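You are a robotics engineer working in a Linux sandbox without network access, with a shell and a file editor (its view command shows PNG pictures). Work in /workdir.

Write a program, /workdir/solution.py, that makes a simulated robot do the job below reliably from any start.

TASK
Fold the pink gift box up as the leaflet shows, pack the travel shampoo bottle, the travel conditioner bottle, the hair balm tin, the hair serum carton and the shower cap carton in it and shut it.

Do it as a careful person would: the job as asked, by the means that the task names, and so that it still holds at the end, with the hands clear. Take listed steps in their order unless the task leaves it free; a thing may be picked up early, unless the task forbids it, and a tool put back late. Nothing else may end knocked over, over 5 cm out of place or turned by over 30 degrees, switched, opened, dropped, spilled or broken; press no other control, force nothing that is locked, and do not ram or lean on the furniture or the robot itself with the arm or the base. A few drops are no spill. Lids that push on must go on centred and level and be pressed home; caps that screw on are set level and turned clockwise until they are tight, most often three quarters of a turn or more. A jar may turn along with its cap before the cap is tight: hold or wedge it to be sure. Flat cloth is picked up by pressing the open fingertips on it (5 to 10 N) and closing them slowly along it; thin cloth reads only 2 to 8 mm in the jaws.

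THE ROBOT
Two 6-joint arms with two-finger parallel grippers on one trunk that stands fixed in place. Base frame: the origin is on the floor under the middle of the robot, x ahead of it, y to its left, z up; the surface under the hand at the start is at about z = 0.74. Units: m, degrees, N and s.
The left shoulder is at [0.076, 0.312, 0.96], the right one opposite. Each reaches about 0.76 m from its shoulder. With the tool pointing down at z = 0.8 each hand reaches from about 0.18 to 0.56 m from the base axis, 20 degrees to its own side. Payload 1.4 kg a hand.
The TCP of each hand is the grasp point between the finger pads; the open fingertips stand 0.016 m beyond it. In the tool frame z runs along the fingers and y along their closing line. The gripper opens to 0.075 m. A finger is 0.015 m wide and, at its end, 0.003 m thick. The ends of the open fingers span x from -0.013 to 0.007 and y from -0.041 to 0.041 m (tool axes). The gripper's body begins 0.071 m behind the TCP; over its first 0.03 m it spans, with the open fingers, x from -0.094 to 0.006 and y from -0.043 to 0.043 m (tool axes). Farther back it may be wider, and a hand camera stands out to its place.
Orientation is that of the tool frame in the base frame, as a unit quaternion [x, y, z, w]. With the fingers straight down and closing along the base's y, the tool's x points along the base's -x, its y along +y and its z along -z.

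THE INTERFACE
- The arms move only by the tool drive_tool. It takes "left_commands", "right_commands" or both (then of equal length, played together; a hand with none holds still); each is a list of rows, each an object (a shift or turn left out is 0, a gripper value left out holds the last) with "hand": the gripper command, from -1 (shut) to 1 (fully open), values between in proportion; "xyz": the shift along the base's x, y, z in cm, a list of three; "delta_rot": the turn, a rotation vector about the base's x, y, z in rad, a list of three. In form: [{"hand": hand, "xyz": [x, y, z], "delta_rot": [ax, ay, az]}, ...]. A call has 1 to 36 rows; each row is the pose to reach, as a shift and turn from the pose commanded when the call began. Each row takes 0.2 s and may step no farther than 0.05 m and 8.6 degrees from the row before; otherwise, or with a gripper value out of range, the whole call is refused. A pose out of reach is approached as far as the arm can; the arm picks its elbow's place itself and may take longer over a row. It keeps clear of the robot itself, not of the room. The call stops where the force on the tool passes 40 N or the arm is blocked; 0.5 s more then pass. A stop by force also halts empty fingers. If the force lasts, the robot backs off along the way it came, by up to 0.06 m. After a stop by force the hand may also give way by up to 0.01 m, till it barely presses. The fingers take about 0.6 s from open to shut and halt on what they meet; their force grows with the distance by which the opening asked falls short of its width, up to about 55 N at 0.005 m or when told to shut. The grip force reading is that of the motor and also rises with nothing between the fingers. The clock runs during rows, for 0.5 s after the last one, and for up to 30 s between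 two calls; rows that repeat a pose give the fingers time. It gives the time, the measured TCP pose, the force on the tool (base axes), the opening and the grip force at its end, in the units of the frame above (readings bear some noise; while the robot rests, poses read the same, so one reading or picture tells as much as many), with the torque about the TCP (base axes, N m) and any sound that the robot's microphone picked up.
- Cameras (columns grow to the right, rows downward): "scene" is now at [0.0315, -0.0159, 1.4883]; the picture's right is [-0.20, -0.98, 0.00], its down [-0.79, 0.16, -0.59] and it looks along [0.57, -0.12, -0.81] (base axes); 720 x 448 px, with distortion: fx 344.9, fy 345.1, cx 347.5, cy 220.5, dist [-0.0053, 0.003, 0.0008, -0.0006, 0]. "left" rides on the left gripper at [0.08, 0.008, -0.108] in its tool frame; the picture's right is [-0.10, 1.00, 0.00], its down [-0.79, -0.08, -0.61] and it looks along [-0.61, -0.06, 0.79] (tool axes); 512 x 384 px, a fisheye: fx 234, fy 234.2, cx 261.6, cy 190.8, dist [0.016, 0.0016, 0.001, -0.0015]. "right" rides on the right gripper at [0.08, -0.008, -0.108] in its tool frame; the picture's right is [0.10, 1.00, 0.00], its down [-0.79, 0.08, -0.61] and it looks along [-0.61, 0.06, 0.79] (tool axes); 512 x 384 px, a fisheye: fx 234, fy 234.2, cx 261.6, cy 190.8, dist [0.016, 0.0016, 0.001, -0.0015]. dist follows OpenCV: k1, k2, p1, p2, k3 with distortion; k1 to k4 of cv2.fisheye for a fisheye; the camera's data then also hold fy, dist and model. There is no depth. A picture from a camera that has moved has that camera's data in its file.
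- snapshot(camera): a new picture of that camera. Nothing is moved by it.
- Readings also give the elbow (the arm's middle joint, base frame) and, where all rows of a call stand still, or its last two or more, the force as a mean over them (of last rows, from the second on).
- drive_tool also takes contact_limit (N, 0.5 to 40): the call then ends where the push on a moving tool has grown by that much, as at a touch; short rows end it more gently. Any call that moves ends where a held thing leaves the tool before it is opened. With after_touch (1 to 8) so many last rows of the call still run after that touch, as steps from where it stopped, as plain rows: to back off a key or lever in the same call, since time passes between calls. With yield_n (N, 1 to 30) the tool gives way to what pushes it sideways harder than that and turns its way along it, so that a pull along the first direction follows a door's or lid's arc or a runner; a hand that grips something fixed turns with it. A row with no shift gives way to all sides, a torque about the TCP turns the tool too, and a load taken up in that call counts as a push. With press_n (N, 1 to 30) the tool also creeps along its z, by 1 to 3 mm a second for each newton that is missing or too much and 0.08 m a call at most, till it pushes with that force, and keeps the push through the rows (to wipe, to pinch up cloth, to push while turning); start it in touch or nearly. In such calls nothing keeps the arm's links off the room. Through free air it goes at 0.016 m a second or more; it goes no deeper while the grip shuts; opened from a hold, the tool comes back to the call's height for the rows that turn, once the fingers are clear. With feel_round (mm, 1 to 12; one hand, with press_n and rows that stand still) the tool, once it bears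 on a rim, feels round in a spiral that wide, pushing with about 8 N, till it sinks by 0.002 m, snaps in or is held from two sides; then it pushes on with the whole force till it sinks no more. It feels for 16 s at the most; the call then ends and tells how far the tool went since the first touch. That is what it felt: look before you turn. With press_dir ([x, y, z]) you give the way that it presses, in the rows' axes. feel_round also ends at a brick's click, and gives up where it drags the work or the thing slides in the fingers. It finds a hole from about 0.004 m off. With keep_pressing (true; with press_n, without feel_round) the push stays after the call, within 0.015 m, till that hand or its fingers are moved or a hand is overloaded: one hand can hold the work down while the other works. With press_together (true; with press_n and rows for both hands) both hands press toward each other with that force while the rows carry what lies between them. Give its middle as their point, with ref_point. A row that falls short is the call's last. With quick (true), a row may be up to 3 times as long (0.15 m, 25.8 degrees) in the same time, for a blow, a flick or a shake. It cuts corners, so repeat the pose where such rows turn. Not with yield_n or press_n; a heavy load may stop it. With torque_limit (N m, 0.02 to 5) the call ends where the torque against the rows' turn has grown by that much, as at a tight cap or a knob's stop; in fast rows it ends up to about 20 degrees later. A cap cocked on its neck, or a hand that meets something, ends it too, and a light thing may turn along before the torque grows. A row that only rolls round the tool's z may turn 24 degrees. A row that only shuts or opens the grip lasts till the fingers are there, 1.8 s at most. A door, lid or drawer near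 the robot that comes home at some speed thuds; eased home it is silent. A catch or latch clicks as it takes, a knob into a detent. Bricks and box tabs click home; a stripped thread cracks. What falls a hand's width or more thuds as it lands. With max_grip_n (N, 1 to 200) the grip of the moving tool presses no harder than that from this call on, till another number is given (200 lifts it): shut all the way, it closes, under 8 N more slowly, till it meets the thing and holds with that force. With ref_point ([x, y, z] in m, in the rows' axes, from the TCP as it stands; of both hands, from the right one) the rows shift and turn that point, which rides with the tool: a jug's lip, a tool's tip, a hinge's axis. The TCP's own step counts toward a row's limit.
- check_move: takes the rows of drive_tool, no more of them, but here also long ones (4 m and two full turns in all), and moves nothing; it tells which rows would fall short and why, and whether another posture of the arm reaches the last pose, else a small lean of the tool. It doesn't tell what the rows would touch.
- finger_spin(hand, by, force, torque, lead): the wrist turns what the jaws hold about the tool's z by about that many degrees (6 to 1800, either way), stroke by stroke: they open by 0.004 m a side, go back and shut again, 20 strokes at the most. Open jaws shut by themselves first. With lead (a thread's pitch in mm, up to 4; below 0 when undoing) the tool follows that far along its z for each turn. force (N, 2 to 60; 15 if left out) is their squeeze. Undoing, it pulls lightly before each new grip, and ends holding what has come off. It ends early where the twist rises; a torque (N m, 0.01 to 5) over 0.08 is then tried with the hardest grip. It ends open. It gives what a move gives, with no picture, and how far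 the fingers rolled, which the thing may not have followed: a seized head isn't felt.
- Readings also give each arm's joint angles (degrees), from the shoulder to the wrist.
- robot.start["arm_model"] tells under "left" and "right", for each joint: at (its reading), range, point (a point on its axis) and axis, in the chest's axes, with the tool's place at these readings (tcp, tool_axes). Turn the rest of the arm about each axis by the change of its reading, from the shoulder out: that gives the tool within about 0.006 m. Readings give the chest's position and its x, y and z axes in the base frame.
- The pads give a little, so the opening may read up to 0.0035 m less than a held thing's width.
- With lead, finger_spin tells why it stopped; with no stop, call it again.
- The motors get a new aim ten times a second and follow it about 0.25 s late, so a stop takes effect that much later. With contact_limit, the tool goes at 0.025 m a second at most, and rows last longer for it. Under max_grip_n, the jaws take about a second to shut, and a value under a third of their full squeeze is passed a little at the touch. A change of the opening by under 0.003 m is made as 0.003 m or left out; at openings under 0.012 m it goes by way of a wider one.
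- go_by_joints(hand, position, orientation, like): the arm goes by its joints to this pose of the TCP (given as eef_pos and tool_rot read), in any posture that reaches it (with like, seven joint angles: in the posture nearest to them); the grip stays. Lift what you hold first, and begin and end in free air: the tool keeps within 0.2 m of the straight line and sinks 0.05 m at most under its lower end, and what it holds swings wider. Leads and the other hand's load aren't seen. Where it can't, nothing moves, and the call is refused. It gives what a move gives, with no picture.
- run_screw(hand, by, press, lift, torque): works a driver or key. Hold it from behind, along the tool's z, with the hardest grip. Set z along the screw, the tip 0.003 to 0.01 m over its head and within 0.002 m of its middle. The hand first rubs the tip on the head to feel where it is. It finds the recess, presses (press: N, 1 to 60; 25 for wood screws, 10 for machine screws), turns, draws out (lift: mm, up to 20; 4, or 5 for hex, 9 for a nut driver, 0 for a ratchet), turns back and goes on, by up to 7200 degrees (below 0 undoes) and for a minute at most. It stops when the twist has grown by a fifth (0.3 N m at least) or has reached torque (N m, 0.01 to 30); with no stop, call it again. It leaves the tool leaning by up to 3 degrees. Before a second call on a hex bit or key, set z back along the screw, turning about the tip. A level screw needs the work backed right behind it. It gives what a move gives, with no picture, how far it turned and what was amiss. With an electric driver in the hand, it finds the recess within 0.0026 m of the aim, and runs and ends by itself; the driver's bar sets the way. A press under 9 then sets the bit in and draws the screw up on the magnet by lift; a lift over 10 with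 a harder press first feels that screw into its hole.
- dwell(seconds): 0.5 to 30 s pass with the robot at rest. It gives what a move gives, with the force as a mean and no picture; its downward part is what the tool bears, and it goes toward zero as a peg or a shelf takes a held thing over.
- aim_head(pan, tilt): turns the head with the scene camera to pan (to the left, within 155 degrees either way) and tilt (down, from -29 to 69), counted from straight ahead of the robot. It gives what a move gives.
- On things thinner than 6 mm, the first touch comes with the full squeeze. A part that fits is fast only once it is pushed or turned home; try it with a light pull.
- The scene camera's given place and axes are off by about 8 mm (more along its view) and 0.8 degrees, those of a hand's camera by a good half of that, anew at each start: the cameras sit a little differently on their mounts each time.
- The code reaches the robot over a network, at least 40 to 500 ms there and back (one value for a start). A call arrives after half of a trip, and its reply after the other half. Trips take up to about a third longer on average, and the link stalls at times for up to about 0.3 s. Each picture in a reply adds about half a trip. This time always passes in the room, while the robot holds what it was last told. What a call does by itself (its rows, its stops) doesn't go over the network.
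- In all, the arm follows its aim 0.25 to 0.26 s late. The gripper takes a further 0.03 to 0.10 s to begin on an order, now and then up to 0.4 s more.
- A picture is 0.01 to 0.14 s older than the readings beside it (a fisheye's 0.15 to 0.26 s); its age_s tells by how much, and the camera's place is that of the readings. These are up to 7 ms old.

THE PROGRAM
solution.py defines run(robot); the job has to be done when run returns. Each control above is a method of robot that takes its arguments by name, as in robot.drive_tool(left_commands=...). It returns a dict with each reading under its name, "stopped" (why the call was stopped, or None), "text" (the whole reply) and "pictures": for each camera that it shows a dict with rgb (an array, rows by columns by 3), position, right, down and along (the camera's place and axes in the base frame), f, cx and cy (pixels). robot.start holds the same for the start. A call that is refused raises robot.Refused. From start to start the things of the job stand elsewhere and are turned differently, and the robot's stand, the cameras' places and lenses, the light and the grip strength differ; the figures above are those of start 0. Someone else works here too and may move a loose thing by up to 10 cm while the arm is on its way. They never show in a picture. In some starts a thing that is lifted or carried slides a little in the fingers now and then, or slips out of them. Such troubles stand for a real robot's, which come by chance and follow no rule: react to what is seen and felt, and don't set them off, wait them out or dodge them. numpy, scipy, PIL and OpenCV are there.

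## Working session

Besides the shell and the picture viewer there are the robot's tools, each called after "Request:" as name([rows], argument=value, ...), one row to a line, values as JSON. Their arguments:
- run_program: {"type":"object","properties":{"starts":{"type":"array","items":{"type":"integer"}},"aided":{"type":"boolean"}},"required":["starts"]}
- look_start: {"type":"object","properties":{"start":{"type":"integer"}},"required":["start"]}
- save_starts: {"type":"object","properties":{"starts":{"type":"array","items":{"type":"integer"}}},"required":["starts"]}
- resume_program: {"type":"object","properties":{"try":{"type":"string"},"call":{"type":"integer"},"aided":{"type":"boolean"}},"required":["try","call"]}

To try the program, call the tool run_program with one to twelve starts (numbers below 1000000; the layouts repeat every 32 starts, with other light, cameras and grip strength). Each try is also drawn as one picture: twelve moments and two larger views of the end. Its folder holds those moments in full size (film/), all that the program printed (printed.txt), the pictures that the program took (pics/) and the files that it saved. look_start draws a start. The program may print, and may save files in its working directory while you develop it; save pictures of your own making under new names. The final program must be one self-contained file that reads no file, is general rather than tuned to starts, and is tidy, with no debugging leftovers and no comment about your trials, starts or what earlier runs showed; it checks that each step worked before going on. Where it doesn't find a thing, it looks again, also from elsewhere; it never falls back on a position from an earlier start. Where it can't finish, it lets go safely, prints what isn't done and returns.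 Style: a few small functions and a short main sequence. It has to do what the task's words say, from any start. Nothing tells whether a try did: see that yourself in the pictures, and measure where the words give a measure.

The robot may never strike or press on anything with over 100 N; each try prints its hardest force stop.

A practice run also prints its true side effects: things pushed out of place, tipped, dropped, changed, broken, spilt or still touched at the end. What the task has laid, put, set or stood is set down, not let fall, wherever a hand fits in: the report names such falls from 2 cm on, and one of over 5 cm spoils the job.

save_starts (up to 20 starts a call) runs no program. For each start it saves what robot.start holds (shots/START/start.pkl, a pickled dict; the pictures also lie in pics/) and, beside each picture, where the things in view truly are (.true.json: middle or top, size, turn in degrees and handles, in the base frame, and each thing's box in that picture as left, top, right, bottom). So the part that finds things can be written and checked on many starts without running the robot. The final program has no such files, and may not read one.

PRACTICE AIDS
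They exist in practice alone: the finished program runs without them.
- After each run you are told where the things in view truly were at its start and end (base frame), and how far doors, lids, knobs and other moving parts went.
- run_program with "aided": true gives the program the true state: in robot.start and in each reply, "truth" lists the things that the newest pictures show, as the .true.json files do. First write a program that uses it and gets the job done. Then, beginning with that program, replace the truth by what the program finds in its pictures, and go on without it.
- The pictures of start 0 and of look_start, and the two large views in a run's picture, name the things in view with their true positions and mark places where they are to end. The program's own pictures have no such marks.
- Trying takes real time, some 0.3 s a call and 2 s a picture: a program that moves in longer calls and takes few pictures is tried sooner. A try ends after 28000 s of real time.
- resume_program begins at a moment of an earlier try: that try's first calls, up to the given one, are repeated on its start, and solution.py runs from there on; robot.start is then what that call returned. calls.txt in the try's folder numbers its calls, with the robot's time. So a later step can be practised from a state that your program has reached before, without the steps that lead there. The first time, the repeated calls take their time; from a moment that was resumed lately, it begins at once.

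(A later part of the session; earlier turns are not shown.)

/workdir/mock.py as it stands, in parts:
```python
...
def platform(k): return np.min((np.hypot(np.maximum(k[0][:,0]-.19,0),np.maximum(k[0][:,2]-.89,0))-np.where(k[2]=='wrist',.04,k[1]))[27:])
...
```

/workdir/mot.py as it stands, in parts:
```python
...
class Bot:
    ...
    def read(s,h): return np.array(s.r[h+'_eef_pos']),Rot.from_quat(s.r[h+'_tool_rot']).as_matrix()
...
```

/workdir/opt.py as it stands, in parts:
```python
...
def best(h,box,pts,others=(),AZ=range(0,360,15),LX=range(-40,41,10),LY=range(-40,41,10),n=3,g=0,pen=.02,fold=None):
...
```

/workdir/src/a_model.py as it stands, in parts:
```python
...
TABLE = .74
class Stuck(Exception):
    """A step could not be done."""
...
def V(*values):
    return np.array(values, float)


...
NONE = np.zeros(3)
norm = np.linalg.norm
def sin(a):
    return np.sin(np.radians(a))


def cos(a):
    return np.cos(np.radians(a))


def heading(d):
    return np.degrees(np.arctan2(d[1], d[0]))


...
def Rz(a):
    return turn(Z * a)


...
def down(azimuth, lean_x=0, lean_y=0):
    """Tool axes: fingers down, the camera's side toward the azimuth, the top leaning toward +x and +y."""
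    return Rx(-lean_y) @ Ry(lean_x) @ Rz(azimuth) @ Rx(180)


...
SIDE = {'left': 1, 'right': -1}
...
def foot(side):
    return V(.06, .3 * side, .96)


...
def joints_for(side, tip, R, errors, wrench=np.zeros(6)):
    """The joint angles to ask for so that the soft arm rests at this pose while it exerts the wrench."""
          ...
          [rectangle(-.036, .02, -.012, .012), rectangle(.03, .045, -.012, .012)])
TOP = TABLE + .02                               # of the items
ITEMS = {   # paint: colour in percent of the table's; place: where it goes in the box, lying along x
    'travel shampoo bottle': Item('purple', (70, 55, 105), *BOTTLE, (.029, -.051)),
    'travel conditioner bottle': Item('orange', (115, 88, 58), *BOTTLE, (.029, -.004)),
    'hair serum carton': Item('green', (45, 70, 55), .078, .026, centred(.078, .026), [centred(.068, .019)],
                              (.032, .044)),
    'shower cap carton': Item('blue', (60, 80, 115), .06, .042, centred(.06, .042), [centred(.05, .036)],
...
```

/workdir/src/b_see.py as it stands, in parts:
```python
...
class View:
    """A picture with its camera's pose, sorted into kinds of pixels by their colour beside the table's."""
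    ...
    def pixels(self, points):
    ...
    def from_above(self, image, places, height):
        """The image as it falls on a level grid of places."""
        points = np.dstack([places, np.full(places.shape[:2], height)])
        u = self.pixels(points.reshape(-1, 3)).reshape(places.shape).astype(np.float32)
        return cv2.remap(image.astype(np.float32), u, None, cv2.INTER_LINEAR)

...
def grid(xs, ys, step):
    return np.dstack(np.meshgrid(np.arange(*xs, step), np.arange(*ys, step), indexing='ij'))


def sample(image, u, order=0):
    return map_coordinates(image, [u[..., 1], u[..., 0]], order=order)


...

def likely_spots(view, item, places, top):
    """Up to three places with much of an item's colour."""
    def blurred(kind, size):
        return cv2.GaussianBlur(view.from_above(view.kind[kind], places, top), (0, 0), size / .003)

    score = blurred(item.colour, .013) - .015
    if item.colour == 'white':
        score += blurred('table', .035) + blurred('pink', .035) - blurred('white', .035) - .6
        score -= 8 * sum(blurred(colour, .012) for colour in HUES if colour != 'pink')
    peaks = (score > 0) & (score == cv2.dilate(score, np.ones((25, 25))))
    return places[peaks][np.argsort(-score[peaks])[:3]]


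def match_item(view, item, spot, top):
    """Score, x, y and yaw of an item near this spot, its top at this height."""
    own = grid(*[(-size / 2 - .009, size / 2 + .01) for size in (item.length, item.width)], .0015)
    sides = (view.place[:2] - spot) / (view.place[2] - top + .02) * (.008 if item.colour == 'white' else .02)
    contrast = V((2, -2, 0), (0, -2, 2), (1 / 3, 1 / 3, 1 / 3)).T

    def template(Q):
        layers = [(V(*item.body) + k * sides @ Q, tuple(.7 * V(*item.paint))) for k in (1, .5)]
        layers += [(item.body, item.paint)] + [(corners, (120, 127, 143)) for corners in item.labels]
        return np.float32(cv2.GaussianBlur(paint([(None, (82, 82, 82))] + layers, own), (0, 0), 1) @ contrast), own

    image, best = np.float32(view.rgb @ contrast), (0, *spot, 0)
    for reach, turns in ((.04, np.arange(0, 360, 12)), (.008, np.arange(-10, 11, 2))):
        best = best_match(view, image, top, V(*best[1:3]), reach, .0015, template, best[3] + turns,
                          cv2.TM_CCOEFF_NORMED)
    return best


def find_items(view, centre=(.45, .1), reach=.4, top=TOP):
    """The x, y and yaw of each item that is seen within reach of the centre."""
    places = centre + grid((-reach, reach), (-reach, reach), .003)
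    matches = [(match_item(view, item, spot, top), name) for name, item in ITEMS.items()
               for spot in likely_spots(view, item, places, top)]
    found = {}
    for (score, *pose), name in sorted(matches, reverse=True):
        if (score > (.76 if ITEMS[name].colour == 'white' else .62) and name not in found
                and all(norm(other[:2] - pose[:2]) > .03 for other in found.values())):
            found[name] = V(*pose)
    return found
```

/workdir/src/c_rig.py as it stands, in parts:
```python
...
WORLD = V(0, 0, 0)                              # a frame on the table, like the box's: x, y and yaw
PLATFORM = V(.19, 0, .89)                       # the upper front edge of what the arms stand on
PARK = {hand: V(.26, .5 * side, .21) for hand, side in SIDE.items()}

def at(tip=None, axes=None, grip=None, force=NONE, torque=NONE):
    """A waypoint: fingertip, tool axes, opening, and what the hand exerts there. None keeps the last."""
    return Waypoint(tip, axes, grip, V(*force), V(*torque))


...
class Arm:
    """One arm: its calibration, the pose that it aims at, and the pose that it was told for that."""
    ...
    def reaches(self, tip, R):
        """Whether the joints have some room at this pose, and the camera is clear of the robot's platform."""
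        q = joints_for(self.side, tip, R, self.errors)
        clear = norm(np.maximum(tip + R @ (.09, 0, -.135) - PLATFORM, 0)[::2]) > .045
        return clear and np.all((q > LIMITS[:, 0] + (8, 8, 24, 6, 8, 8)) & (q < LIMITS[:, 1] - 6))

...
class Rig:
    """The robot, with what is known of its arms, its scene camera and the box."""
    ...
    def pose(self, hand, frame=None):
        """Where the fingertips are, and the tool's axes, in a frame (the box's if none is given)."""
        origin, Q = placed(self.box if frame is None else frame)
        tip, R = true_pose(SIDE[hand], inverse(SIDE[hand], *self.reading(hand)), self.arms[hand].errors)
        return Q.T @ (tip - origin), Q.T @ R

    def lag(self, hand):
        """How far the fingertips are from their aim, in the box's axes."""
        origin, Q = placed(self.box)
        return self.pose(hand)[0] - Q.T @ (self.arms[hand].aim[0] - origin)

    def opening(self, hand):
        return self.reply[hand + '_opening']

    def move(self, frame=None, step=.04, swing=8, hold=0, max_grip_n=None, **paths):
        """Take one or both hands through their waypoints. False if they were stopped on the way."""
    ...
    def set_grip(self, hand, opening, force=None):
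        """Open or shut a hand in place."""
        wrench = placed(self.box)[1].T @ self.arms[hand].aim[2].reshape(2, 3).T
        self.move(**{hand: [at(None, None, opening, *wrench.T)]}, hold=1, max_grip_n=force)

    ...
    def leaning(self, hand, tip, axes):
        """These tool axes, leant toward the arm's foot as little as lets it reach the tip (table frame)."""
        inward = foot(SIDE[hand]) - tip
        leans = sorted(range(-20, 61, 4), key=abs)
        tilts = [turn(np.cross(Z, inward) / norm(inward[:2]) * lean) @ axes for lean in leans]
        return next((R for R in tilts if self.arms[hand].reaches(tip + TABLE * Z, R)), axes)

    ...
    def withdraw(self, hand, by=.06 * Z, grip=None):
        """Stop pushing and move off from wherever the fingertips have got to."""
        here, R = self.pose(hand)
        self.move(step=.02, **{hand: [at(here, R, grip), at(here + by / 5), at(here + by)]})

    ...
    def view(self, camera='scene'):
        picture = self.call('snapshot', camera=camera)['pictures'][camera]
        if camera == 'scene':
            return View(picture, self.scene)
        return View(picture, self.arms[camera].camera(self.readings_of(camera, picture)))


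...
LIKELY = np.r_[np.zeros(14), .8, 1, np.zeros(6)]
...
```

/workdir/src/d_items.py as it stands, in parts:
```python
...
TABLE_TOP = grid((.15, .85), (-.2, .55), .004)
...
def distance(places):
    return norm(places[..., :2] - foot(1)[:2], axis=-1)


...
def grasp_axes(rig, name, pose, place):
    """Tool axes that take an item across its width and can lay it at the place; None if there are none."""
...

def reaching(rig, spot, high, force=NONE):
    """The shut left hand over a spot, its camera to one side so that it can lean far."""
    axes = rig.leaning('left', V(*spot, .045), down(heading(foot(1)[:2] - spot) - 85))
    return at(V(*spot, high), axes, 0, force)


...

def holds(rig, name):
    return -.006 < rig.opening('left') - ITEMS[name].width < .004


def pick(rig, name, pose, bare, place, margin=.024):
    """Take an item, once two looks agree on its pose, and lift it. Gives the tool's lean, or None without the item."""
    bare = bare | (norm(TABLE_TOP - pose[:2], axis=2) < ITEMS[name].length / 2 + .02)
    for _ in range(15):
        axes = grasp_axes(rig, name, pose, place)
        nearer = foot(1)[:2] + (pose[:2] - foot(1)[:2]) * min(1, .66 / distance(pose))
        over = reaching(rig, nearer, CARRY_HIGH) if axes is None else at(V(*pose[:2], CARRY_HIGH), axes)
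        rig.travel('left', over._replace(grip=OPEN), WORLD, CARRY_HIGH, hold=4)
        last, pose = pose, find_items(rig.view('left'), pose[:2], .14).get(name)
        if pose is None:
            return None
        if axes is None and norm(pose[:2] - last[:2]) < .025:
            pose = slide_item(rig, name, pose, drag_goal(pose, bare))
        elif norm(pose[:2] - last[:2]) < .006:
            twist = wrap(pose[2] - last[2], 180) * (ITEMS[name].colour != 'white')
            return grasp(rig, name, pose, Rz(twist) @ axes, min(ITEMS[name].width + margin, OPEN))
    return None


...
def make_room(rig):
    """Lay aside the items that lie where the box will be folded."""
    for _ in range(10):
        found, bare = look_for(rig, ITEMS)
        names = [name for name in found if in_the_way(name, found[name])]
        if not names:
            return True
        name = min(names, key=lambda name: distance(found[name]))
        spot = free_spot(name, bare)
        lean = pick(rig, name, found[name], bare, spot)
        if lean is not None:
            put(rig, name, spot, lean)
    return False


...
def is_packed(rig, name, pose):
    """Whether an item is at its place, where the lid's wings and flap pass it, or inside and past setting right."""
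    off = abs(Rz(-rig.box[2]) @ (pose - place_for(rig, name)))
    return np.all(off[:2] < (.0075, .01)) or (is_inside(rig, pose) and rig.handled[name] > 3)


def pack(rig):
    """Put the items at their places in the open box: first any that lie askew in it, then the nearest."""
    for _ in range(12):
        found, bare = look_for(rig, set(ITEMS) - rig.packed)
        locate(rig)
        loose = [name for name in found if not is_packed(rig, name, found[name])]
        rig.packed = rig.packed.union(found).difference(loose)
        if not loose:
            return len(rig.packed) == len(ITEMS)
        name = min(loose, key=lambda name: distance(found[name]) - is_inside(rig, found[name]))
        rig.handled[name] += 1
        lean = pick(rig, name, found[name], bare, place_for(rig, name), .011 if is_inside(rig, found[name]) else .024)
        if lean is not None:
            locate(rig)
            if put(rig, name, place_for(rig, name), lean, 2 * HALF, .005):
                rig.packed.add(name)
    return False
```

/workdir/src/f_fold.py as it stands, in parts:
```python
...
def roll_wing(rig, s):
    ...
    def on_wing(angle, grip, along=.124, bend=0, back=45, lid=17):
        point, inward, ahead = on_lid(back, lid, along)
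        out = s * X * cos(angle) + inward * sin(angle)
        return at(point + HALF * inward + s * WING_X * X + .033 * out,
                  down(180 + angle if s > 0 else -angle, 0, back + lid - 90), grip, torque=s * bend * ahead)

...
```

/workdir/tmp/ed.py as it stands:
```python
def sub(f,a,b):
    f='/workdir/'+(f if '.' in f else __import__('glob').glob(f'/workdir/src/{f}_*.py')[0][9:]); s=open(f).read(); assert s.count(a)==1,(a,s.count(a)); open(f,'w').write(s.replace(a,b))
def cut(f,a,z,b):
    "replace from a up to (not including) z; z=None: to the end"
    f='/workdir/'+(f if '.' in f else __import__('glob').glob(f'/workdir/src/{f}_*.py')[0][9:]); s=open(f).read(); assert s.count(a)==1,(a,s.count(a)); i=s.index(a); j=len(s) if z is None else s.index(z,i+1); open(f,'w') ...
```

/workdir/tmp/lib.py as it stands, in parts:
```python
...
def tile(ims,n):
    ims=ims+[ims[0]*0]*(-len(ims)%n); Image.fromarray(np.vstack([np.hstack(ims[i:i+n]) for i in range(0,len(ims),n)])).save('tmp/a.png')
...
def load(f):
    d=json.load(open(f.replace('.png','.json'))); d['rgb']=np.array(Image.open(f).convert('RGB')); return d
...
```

```bash
cd /workdir && cat > tmp/e2.py <<'E'
import sys; sys.path.insert(0,'tmp')
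from ed import *
# tin ring, items on their side
cut('b','def match_item(view, item, spot, top):','    own = grid(*[(-size','''def roundness(view, centre):
    """A bonus for a white disc of the tin's size, with nothing white or blue about it."""
    def ring(kind, *radii):
        points = V(*[(*(centre + r * V(cos(a), sin(a))), TOP) for r in radii for a in range(0, 360, 10)])
        return sample(view.kind[kind], view.pixels(points)).mean()

    return .3 * (ring('white', .017, .02, .022) - 3 * ring('white', .033, .036) - 2 * ring('blue', .022, .026) - .7)


def match_item(view, item, spot, top=TOP):
    """Score, x, y and yaw of an item near this spot, its top at this height."""
''')
sub('b','''                          cv2.TM_CCOEFF_NORMED)
    return best
''','''                          cv2.TM_CCOEFF_NORMED)
    return best[0] + (item.colour == 'white') * roundness(view, best[1:3]), *best[1:]


def match_either_way(view, item, spot):
    """The match of an item that lies flat, or else on its narrow side."""
    flat = match_item(view, item, spot)
    if flat[0] > .7 or item.colour == 'white':
        return flat
    rolled = item._replace(width=THICK, body=V(*item.body) * (1, THICK / item.width), labels=[])
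    return max(flat, match_item(view, rolled, spot, TABLE + item.width))
''')
sub('b','def likely_spots(view, item, places, top):','def likely_spots(view, item, places):')
sub('b','view.from_above(view.kind[kind], places, top)','view.from_above(view.kind[kind], places, TOP)')
cut('b','def find_items(',None,'''def find_items(view, centre=(.45, .1), reach=.4):
    """The x, y and yaw of each item that is seen within reach of the centre."""
    places = centre + grid((-reach, reach), (-reach, reach), .003)
    matches = [(match_either_way(view, item, spot), name) for name, item in ITEMS.items()
               for spot in likely_spots(view, item, places)]
    found = {}
    for (score, *pose), name in sorted(matches, reverse=True):
        if score > .62 and name not in found and all(norm(other[:2] - pose[:2]) > .03 for other in found.values()):
            found[name] = V(*pose)
    return found
''')
sub('a','TOP = TABLE + .02                               # of the items\n','THICK = .02                                     # of the items\nTOP = TABLE + THICK\n')
# platform
sub('c','''        """Whether the joints have some room at this pose, and the camera is clear of the robot's platform."""
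        q = joints_for(self.side, tip, R, self.errors)
        clear = norm(np.maximum(tip + R @ (.09, 0, -.135) - PLATFORM, 0)[::2]) > .045
''','''        """Whether the joints have some room at this pose, and the hand is clear of the robot's platform."""
        q = joints_for(self.side, tip, R, self.errors)
        clear = all(norm(np.maximum(tip + R @ point - PLATFORM, 0)[::2]) > radius for *point, radius in HAND)
''')
sub('c','PARK = {','''HAND = ((.09, 0, -.135, .045), (-.085, .035, -.097, .015), (-.085, -.035, -.097, .015))    # as balls in tool axes
PARK = {''')
cut('d','def reaching(','def holds(','''def reaching(rig, pose, high, shift=(0, 0), force=NONE):
    """The shut left hand over an item, its camera to one side so that it can lean far in or clear the platform."""
    spot = pose[:2] + shift
    axes = down(90, 25) if pose[0] < .33 else down(heading(foot(1)[:2] - spot) - 85)
    return at(V(*spot, high), rig.leaning('left', V(*spot, .045), axes), 0, force)


def slide_item(rig, name, pose, goal):
    """Slide an item toward the goal with the fingertips on its top. They creep, so they start at its far edge."""
    item, way = ITEMS[name], (goal - pose[:2]) / norm(goal - pose[:2])
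    along, across = abs(Rz(-pose[2])[:2, :2] @ way) + 1e-6
    half = min(item.length / along * (.7 if len(item.labels) > 1 else 1), item.width / across, item.length) / 2
    behind = min(.005 if item.colour == 'white' else half - .011, .722 - distance(pose))
    stroke = min(max(3.5 * (behind + half - .012), .03), 1.15 * norm(goal - pose[:2]))
    rig.set_grip('left', 0)
    rig.move(WORLD, step=.015, left=[reaching(rig, pose, high, -behind * way) for high in (.07, .055, .04, .028)]
             + [reaching(rig, pose, THICK, -behind * way, -4 * Z)])
    if rig.lag('left')[2] < -.009 or norm(rig.lag('left')[:2]) > .008:
        stroke = 0
    else:
        rig.move(WORLD, step=.01, left=[reaching(rig, pose, THICK, (d - behind) * way, (*1.5 * way, -4))
                                        for d in np.linspace(0, stroke, 4)])
    rig.withdraw('left', .04 * Z)
    return pose + (*.85 * stroke * way, 0)


''')
sub('d',"    return -.006 < rig.opening('left') - ITEMS[name].width < .004","    return any(-.006 < rig.opening('left') - size < .004 for size in (ITEMS[name].width, THICK))")
sub('d',"""    bare = bare | (norm(TABLE_TOP""","""    rig.handled[name] += 1
    if rig.handled[name] > 8:
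        raise Stuck(f'the {name} could not be picked up')
    bare = bare | (norm(TABLE_TOP""")
sub('d',"""        rig.handled[name] += 1
        lean = pick(""","""        lean = pick(""")
sub('d',"rig.handled[name] > 3)","rig.handled[name] > 4)")
sub('f',"0, back + lid - 90), grip, torque=s * bend","0, max(back + lid, 50) - 90), grip, torque=s * bend")
E
python3 tmp/e2.py; grep -h 'slide_item:88' runs/07[0-7]_start*/log.txt | grep -v "meet the" | grep -v start49 | sed -E 's/.* l\[(-?[0-9]+) (-?[0-9]+) (-?[0-9]+)\].*/\1 \2 \3/' | awk '{print int(sqrt($1*$1+$2*$2)), $3}' | sort -n | uniq -c | tr '\n' ';'
cat > tmp/v8.py <<'E'
exec(open('tmp/lib.py').read())
np.set_printoptions(precision=3)
it=ITEMS['hair serum carton']
for f in sorted(glob.glob('runs/077_start42/pics/*.png'))[-52:-44]+['runs/077_start48/pics/038_left.png']:
    v=View(load(f)); t=time.time(); r=find_items(v); print(f,{ITEMS[n].colour:p for n,p in r.items() if 'serum' in n or 'tin' in n},[V(*match_either_way(v,it,s)) for s in likely_spots(v,it,(.55,.1)+grid((-.1,.1),(-.1,.1),.003))],round(time.time()-t,1))
E
python3 tmp/v8.py; ls runs/072_start30/pics | tail -8
```

```text
      1 1 1;      1 1 2;      1 1 4;      1 2 -1;      5 2 0;      1 2 1;      4 2 2;      1 2 3;      1 3 -2;      3 3 0;      3 3 1;      8 3 2;      2 3 3;      6 4 0;      6 4 1;      5 4 2;      4 4 3;      1 5 -2;     10 5 0;      8 5 1;      3 5 2;      1 5 3;      2 6 -2;      2 6 -3;      1 6 -8;      1 7 -1;      1 7 -3;      1 7 0;      1 11 -18;      1 11 2;runs/077_start42/pics/410_left.png {'green': array([ 0.672,  0.063, 86.   ]), 'white': array([  0.341,  -0.034, 246.   ])} [array([  0.845,   0.672,   0.063, 266.   ])] 3.2
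runs/077_start42/pics/414_scene.png {'green': array([ 0.714,  0.047, 86.   ]), 'white': array([  0.351,  -0.034, 278.   ])} [] 2.9
runs/077_start42/pics/420_scene.png {'green': array([ 0.714,  0.047, 86.   ]), 'white': array([ 0.351, -0.035, 76.   ])} [] 1.7
runs/077_start42/pics/421_scene.png {'green': array([  0.713,   0.047, 268.   ]), 'white': array([ 0.351, -0.035, 76.   ])} [] 1.7
runs/077_start42/pics/423_left.png {'green': array([  0.69,   0.05, 266.  ])} [] 2.8
runs/077_start42/pics/427_scene.png {'green': array([  0.713,   0.047, 268.   ]), 'white': array([  0.351,  -0.034, 164.   ])} [] 2.8
runs/077_start42/pics/433_scene.png {'green': array([ 0.714,  0.047, 86.   ]), 'white': array([  0.351,  -0.033, 142.   ])} [] 2.6
runs/077_start42/pics/434_scene.png {'green': array([  0.713,   0.047, 266.   ]), 'white': array([  0.351,  -0.033, 142.   ])} [] 2.2
runs/077_start48/pics/038_left.png {'white': array([ 0.395,  0.141, -2.   ])} [] 1.2
549_left.json
549_left.png
551_left.json
551_left.png
552_scene.json
552_scene.png
554_scene.json
554_scene.png
```

```bash
cd /workdir && python3 - <<'E'
import sys; sys.path.insert(0,'tmp')
from ed import *
sub('d',"    if rig.lag('left')[2] < -.009 or norm(rig.lag('left')[:2]) > .008:","    if not -.009 < rig.lag('left')[2] < .02 or norm(rig.lag('left')[:2]) > .009:")
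E
cat > tmp/v8.py <<'E'
exec(open('tmp/lib.py').read())
np.set_printoptions(precision=3)
ims=[]
for f in sorted(glob.glob('runs/077_start42/pics/*.png'))[-6:-1]+glob.glob('runs/077_start42/pics/49[0-9]_left.png')[:1]+sorted(glob.glob('runs/072_start30/pics/*.png'))[-7:-1]:
    v=View(load(f)); t=time.time(); r=find_items(v); print(f[-20:],{ITEMS[n].colour:(round(float(match_either_way(v,ITEMS[n],p[:2])[0]),2),p) for n,p in r.items()},round(time.time()-t,1))
    im=v.lens['rgb']; ims.append(cv2.resize(im[130:322,220:476] if 'scene' in f else im,(256,192)))
tile(ims,4)
E
python3 tmp/v8.py; grep -E "(green|blue|white|orange|purple)\[-?[0-9]+ -?[0-9]+ -?[0-9]+ -?[0-9]+ (8|9)[0-9]\]" runs/072_start30/log.txt | tail -2 | cut -c1-200
```

```text
42/pics/529_left.png {'orange': (0.67, array([ 0.413, -0.007,  0.   ]))} 3.4
42/pics/531_left.png {'green': (0.85, array([ 0.551,  0.114, 84.   ])), 'orange': (0.76, array([ 0.418, -0.013,  0.   ])), 'purple': (0.69, array([ 0.41, -0.06,  2.  ]))} 3.9
42/pics/533_left.png {'green': (0.83, array([  0.559,   0.119, 266.   ])), 'orange': (0.78, array([ 0.423, -0.009, -2.   ])), 'purple': (0.73, array([ 0.416, -0.055, -2.   ]))} 3.8
42/pics/535_left.png {'green': (0.87, array([ 0.56 ,  0.122, 84.   ])), 'blue': (0.8, array([ 0.351,  0.045, -4.   ])), 'orange': (0.76, array([ 0.425, -0.006, -6.   ])), 'purple': (0.66, array([ 0.418, -0.051,  0.   ]))} 4.0
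2/pics/536_scene.png {'white': (0.86, array([  0.351,  -0.033, 144.   ])), 'blue': (0.72, array([ 0.359,  0.039, -4.   ])), 'purple': (0.74, array([ 0.426, -0.059, -4.   ]))} 3.7
42/pics/493_left.png {'orange': (0.67, array([ 0.413, -0.007,  0.   ]))} 3.9
0/pics/543_scene.png {'orange': (0.76, array([  0.434,  -0.013, 180.   ])), 'purple': (0.73, array([ 0.436, -0.06 ,  0.   ])), 'green': (0.67, array([  0.443,   0.033, 178.   ]))} 4.4
30/pics/545_left.png {'orange': (0.74, array([  0.402,  -0.023, 174.   ])), 'purple': (0.7, array([ 0.401, -0.072, -2.   ]))} 3.8
30/pics/547_left.png {'orange': (0.77, array([  0.401,  -0.012, 174.   ])), 'purple': (0.7, array([ 0.398, -0.06 , -2.   ]))} 3.4
30/pics/549_left.png {'orange': (0.77, array([  0.418,  -0.004, 174.   ])), 'purple': (0.72, array([ 0.416, -0.052, -4.   ])), 'green': (0.68, array([  0.428,   0.042, 178.   ]))} 2.9
30/pics/551_left.png {'orange': (0.79, array([  0.417,  -0.02 , 176.   ])), 'purple': (0.73, array([ 0.416, -0.068, -2.   ])), 'blue': (0.69, array([  0.355,   0.033, 176.   ])), 'green': (0.66, array([ 0.428,  0.029, -6.   ]))} 4.6
0/pics/552_scene.png {'purple': (0.73, array([ 0.436, -0.06 ,  0.   ]))} 3.0
355 702s pack>put:941  l[-1 -3 -1]a1F[0 0 0]o41 | box[-4 0 1 1 0] purple[428 -61 3 -1 0] white[319 23 18 -90 82] blue[352 37 68 -2 46]
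357 705s pack>put:941  l[-2 1 0]a0F[0 0 2]o41 | box[-6 1 1 2 0] white[316 23 18 -90 82] blue[351 30 69 -2 46]
```

View /workdir/tmp/a.png

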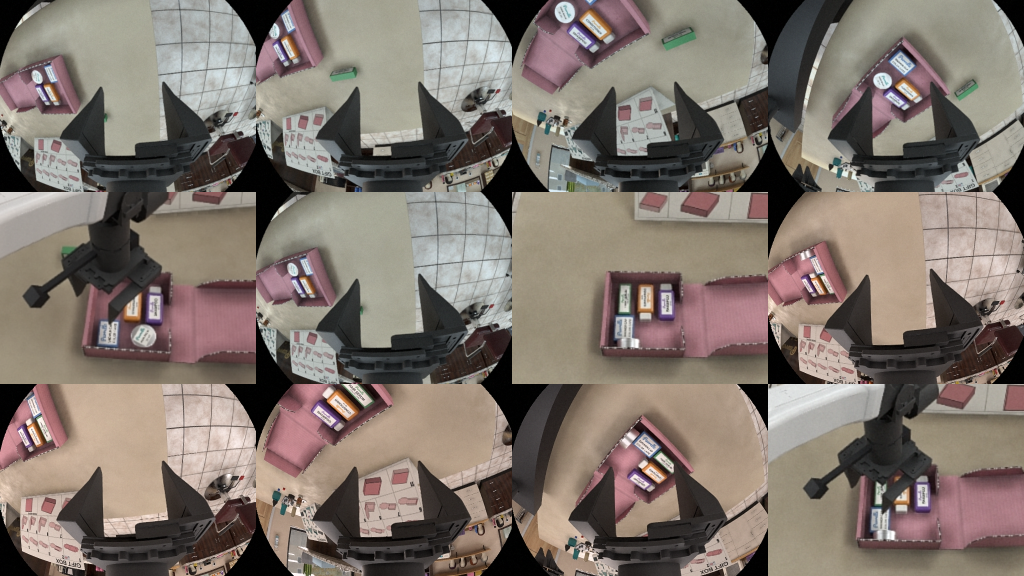

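```bash
cd /workdir && python3 - <<'E'
import sys; sys.path.insert(0,'tmp')
from ed import *
sub('b',"""    return max(flat, match_item(view, rolled, spot, TABLE + item.width))
""","""    score, *pose = match_item(view, rolled, spot, TABLE + item.width)
    return max(flat, (score - .1, *pose))
""")
E
cat > tmp/k1.py <<'E'
exec(open('tmp/lib.py').read())
class R: arms={h:Arm(h) for h in SIDE}; leaning=Rig.leaning
for a in R.arms.values(): a.errors=LIKELY.copy()
rig=R(); name='shower cap carton'; place=V(.35,.03,-6)
for y in (-.1,0,.1,.2,.3,.4):
    out=''
    for x in (.22,.25,.28,.31,.34,.38):
        out+=''.join('.' if grasp_axes(rig,name,V(x,y,yaw),place) is None else 'g' for yaw in range(0,180,15))
        w=reaching(rig,V(x,y,0),.02,(-.015,0)); out+=' S' if rig.arms['left'].reaches(w.tip+TABLE*Z,w.axes) else ' -'; out+='  '
    print(f'{y:4}',out)
E
python3 tmp/k1.py; ./mk; timeout 500 ./mock.py 17 2>&1 | grep -v blade | tail -8 | cut -c1-200
```

```text
-0.1 ............ S  ......g..... S  ....ggggg... S  .ggggggggg.. S  gggggggggggg S  .gggg....... S  
   0 ............ S  ......g..... S  ....ggggg... S  .ggggggggg.. S  gggggggggggg S  gggggggggggg S  
 0.1 ............ S  ......g..... S  ....ggggg... S  ..gggggggg.. S  gggggggggggg S  gggggggggggg S  
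 0.2 ............ S  ......g..... S  ....ggggg... S  ...ggggggg.. S  gggggggggggg S  gggggggggggg S  
 0.3 ............ S  ......g..... S  ....ggggg... S  ...ggggggg.. S  gggggggggggg S  gggggggggggg S  
 0.4 ............ S  ......g..... S  .....gggg... S  ...ggggggg.. S  gggggggggggg S  gggggggggggg S  
crease_wing:1548 platform r 13  
shut>tuck_flap:1652 gap 8 finger/cam 
shut>tuck_flap:1653 gap 14 body/cam 
<genexpr>>lead_flap_in:1637 platform l 12  
shut>tuck_flap:1657 platform l 7  
shut>tuck_flap:1659 platform l 11  
shut>tuck_flap:1660 platform l 11  
shut>tuck_flap:1662 platform l 15  
```

```bash
cd /workdir && ./mk && cp -r src old/src_078 && grep -c "" solution.py
```

```text
1838
```

Request:
run_program(starts=[39,40,42,48,49,1001,51,53,54,55,56,57], aided=true)

```text
start 39: the program ran to its end; ended at 859 s after 444 calls; force stops 0; side effects: none; picture: runs/080_start39/film.png
truly, at the start (base frame, m): pink gift box middle [0.495, -0.25, 0.741], turned -155.0 degrees; travel shampoo bottle middle [0.565, 0.136, 0.75], turned -31.0 degrees; pink gift box inside top [0.496, -0.252, 0.743], turned -155.0 degrees; travel conditioner bottle middle [0.616, 0.243, 0.75], turned -167.0 degrees; hair balm tin middle [0.43, 0.162, 0.75], turned 21.0 degrees; hair serum carton middle [0.682, 0.062, 0.75], turned 117.0 degrees; shower cap carton middle [0.575, -0.006, 0.749], turned 136.0 degrees; pink gift box right front ear middle [0.342, -0.198, 0.741], turned to -0.0 degrees (shut 90.0, open 0.0); pink gift box inner wall middle [0.424, -0.099, 0.741], turned to -0.0 degrees (shut 90.0, open 0.0); pink gift box wall top middle [0.436, -0.124, 0.741], turned to -0.0 degrees (shut 90.0, open 0.0); pink gift box front wall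 middle [0.448, -0.149, 0.741], turned to -0.0 degrees (shut 90.0, open 0.0); pink gift box right side middle [0.39, -0.299, 0.741], turned to 0.0 degrees (shut 90.0, open 0.0); pink gift box left front ear middle [0.552, -0.099, 0.741], turned to -0.0 degrees (shut 90.0, open 0.0); pink gift box right back ear middle [0.437, -0.4, 0.741], turned to 0.0 degrees (shut 90.0, open 0.0); pink gift box left side middle [0.6, -0.201, 0.741], turned to 0.0 degrees (shut 90.0, open 0.0); pink gift box back wall middle [0.542, -0.351, 0.741], turned to -0.0 degrees (shut 90.0, open 0.0)
truly, at the end (base frame, m): pink gift box middle [0.389, 0.003, 0.741], turned 174.0 degrees; travel shampoo bottle middle [0.415, -0.054, 0.753], turned -4.0 degrees; pink gift box inside top [0.388, 0.002, 0.743], turned 174.0 degrees; travel conditioner bottle middle [0.414, -0.005, 0.753], turned 175.0 degrees; hair balm tin middle [0.338, -0.023, 0.753], turned 89.0 degrees; hair serum carton middle [0.424, 0.044, 0.753], turned 174.0 degrees; shower cap carton middle [0.349, 0.052, 0.752], turned 175.0 degrees; red switch cap middle [0.5, -0.635, 0.747], turned -90.0 degrees; blue switch cap middle [0.47, -0.7, 0.747], turned -90.0 degrees; hairdryer fan motor middle [0.575, -0.715, 0.772], turned -90.0 degrees; copper heater coil middle [0.625, -0.635, 0.774], turned -90.0 degrees
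truly, parts that move: pink gift box right front ear turns from 90 (shut) to 0 (open) degrees: -0 at the start, -19.2 to 155.6 on the way, 89.6 at the end; pink gift box inner wall turns from 90 (shut) to 0 (open) degrees: -0 at the start, -0 to 109.9 on the way, 96.2 at the end; pink gift box wall top turns from 90 (shut) to 0 (open) degrees: -0 at the start, -0.2 to 98.4 on the way, 82.9 at the end; pink gift box front wall turns from 90 (shut) to 0 (open) degrees: -0 at the start, -0.1 to 91 on the way, 89.5 at the end; pink gift box right side turns from 90 (shut) to 0 (open) degrees: 0 at the start, -0.1 to 143.2 on the way, 90.3 at the end; pink gift box left front ear turns from 90 (shut) to 0 (open) degrees: -0 at the start, -11.9 to 152.3 on the way, 89.6 at the end; pink gift box right back ear turns from 90 (shut) to 0 (open) degrees: 0 at the start, -19.2 to 168.7 on the way, 89.5 at the end; pink gift box left side turns from 90 (shut) to 0 (open) degrees: 0 at the start, 0 to 141.9 on the way, 89.6 at the end

start 40: the program ran to its end; ended at 745 s after 413 calls; force stops 0; side effects: none; picture: runs/080_start40/film.png
truly, at the start (base frame, m): pink gift box middle [0.465, -0.19, 0.741], turned -168.0 degrees; travel shampoo bottle middle [0.543, 0.07, 0.75], turned -33.0 degrees; pink gift box inside top [0.465, -0.192, 0.743], turned -168.0 degrees; travel conditioner bottle middle [0.388, 0.108, 0.75], turned 5.0 degrees; hair balm tin middle [0.374, 0.209, 0.75], turned -166.0 degrees; hair serum carton middle [0.67, 0.049, 0.75], turned 102.0 degrees; shower cap carton middle [0.593, 0.213, 0.749], turned 61.0 degrees; pink gift box right front ear middle [0.328, -0.104, 0.741], turned to -0.0 degrees (shut 90.0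, open 0.0); pink gift box right side middle [0.351, -0.214, 0.741], turned to 0.0 degrees (shut 90.0, open 0.0); pink gift box front wall middle [0.442, -0.081, 0.741], turned to -0.0 degrees (shut 90.0, open 0.0); pink gift box wall top middle [0.436, -0.054, 0.741], turned to -0.0 degrees (shut 90.0, open 0.0); pink gift box inner wall middle [0.43, -0.027, 0.741], turned to 0.0 degrees (shut 90.0, open 0.0); pink gift box right back ear middle [0.374, -0.323, 0.741], turned to 0.0 degrees (shut 90.0, open 0.0); pink gift box left front ear middle [0.555, -0.056, 0.741], turned to -0.0 degrees (shut 90.0, open 0.0); pink gift box back wall middle [0.488, -0.299, 0.741], turned to -0.0 degrees (shut 90.0, open 0.0); pink gift box left side middle [0.578, -0.166, 0.741], turned to 0.0 degrees (shut 90.0, open 0.0)
truly, at the end (base frame, m): pink gift box middle [0.408, -0.001, 0.741], turned 176.0 degrees; travel shampoo bottle middle [0.433, -0.055, 0.753], turned -2.0 degrees; pink gift box inside top [0.407, -0.003, 0.743], turned 176.0 degrees; travel conditioner bottle middle [0.435, -0.006, 0.753], turned -2.0 degrees; hair balm tin middle [0.355, -0.029, 0.753], turned -165.0 degrees; hair serum carton middle [0.441, 0.041, 0.753], turned 177.0 degrees; shower cap carton middle [0.365, 0.04, 0.752], turned -3.0 degrees; red switch cap middle [0.5, -0.635, 0.747], turned -90.0 degrees; blue switch cap middle [0.47, -0.7, 0.747], turned -90.0 degrees; hairdryer fan motor middle [0.575, -0.715, 0.772], turned -90.0 degrees; copper heater coil middle [0.625, -0.635, 0.774], turned -90.0 degrees
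truly, parts that move: pink gift box right front ear turns from 90 (shut) to 0 (open) degrees: -0 at the start, -13.5 to 155.1 on the way, 89.6 at the end; pink gift box right side turns from 90 (shut) to 0 (open) degrees: 0 at the start, -0.1 to 142.7 on the way, 89.7 at the end; pink gift box front wall turns from 90 (shut) to 0 (open) degrees: -0 at the start, -0 to 90.7 on the way, 89.5 at the end; pink gift box wall top turns from 90 (shut) to 0 (open) degrees: -0 at the start, -0.5 to 97.5 on the way, 80.3 at the end; pink gift box inner wall turns from 90 (shut) to 0 (open) degrees: 0 at the start, 0 to 108.8 on the way, 98.8 at the end; pink gift box right back ear turns from 90 (shut) to 0 (open) degrees: 0 at the start, -13.7 to 168.8 on the way, 89.5 at the end; pink gift box left front ear turns from 90 (shut) to 0 (open) degrees: -0 at the start, -13.7 to 156.7 on the way, 89.6 at the end; pink gift box back wall turns from 90 (shut) to 0 (open) degrees: -0 at the start, -2.2 to 90.5 on the way, 87.6 at the end

start 42: the program ran to its end; ended at 959 s after 511 calls; force stops 0; side effects: none; picture: runs/080_start42/film.png
truly, at the start (base frame, m): pink gift box middle [0.489, -0.312, 0.741], turned 152.0 degrees; travel shampoo bottle middle [0.445, -0.049, 0.75], turned -75.0 degrees; pink gift box inside top [0.488, -0.313, 0.743], turned 152.0 degrees; travel conditioner bottle middle [0.549, 0.0, 0.75], turned -87.0 degrees; hair balm tin middle [0.489, 0.153, 0.75], turned -98.0 degrees; hair serum carton middle [0.704, 0.039, 0.75], turned -93.0 degrees; shower cap carton middle [0.603, 0.101, 0.749], turned 19.0 degrees; pink gift box right side middle [0.387, -0.256, 0.741], turned to 0.0 degrees (shut 90.0, open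 0.0); pink gift box right back ear middle [0.334, -0.354, 0.741], turned to 0.0 degrees (shut 90.0, open 0.0); pink gift box right front ear middle [0.441, -0.157, 0.741], turned to -0.0 degrees (shut 90.0, open 0.0); pink gift box back wall middle [0.436, -0.409, 0.741], turned to -0.0 degrees (shut 90.0, open 0.0); pink gift box front wall middle [0.542, -0.214, 0.741], turned to -0.0 degrees (shut 90.0, open 0.0); pink gift box wall top middle [0.555, -0.189, 0.741], turned to -0.0 degrees (shut 90.0, open 0.0); pink gift box inner wall middle [0.568, -0.165, 0.741], turned to 0.0 degrees (shut 90.0, open 0.0); pink gift box right lid wing middle [0.291, -0.455, 0.741], turned to 0.0 degrees (shut 90.0, open 0.0); pink gift box left side middle [0.591, -0.367, 0.741], turned to 0.0 degrees (shut 90.0, open 0.0)
truly, at the end (base frame, m): pink gift box middle [0.392, 0.003, 0.741], turned 175.0 degrees; travel shampoo bottle middle [0.414, -0.049, 0.753], turned -6.0 degrees; pink gift box inside top [0.392, 0.002, 0.743], turned 175.0 degrees; travel conditioner bottle middle [0.422, -0.001, 0.753], turned -6.0 degrees; hair balm tin middle [0.342, -0.021, 0.753], turned -31.0 degrees; hair serum carton middle [0.424, 0.045, 0.753], turned -6.0 degrees; red switch cap middle [0.5, -0.685, 0.747], turned -90.0 degrees; blue switch cap middle [0.47, -0.75, 0.747], turned -90.0 degrees
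truly, parts that move: pink gift box right side turns from 90 (shut) to 0 (open) degrees: 0 at the start, -0.2 to 142.7 on the way, 89.6 at the end; pink gift box right back ear turns from 90 (shut) to 0 (open) degrees: 0 at the start, -17.8 to 166.5 on the way, 90 at the end; pink gift box right front ear turns from 90 (shut) to 0 (open) degrees: -0 at the start, -17.8 to 156.3 on the way, 89.6 at the end; pink gift box back wall turns from 90 (shut) to 0 (open) degrees: -0 at the start, -0.1 to 90.5 on the way, 88.1 at the end; pink gift box front wall turns from 90 (shut) to 0 (open) degrees: -0 at the start, -0.1 to 90.8 on the way, 89.5 at the end; pink gift box wall top turns from 90 (shut) to 0 (open) degrees: -0 at the start, -0 to 96.6 on the way, 80.4 at the end; pink gift box inner wall turns from 90 (shut) to 0 (open) degrees: 0 at the start, 0 to 104.6 on the way, 98.6 at the end; pink gift box right lid wing turns from 90 (shut) to 0 (open) degrees: 0 at the start, 0 to 172 on the way, 98.4 at the end

start 48: the program ran to its end; ended at 874 s after 441 calls; force stops 1, the hardest at 40 N; side effects: none; picture: runs/080_start48/film.png
truly, at the start (base frame, m): pink gift box middle [0.504, -0.108, 0.741], turned 160.0 degrees; travel shampoo bottle middle [0.458, 0.319, 0.75], turned 10.0 degrees; pink gift box inside top [0.503, -0.109, 0.743], turned 160.0 degrees; travel conditioner bottle middle [0.701, 0.22, 0.75], turned -111.0 degrees; hair balm tin middle [0.391, 0.143, 0.75], turned -99.0 degrees; hair serum carton middle [0.622, 0.255, 0.75], turned -64.0 degrees; shower cap carton middle [0.594, 0.388, 0.749], turned 41.0 degrees; pink gift box right side middle [0.395, -0.068, 0.741], turned to 0.0 degrees (shut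 90.0, open 0.0); pink gift box right back ear middle [0.357, -0.172, 0.741], turned to 0.0 degrees (shut 90.0, open 0.0); pink gift box right front ear middle [0.433, 0.037, 0.741], turned to -0.0 degrees (shut 90.0, open 0.0); pink gift box right lid wing middle [0.329, -0.279, 0.741], turned to 0.0 degrees (shut 90.0, open 0.0); pink gift box back wall middle [0.466, -0.212, 0.741], turned to -0.0 degrees (shut 90.0, open 0.0); pink gift box front wall middle [0.542, -0.003, 0.741], turned to -0.0 degrees (shut 90.0, open 0.0); pink gift box wall top middle [0.551, 0.023, 0.741], turned to -0.0 degrees (shut 90.0, open 0.0); pink gift box inner wall middle [0.561, 0.049, 0.741], turned to 0.0 degrees (shut 90.0, open 0.0); pink gift box lid middle [0.43, -0.312, 0.741], turned to 0.0 degrees (shut 90.0, open 0.0)
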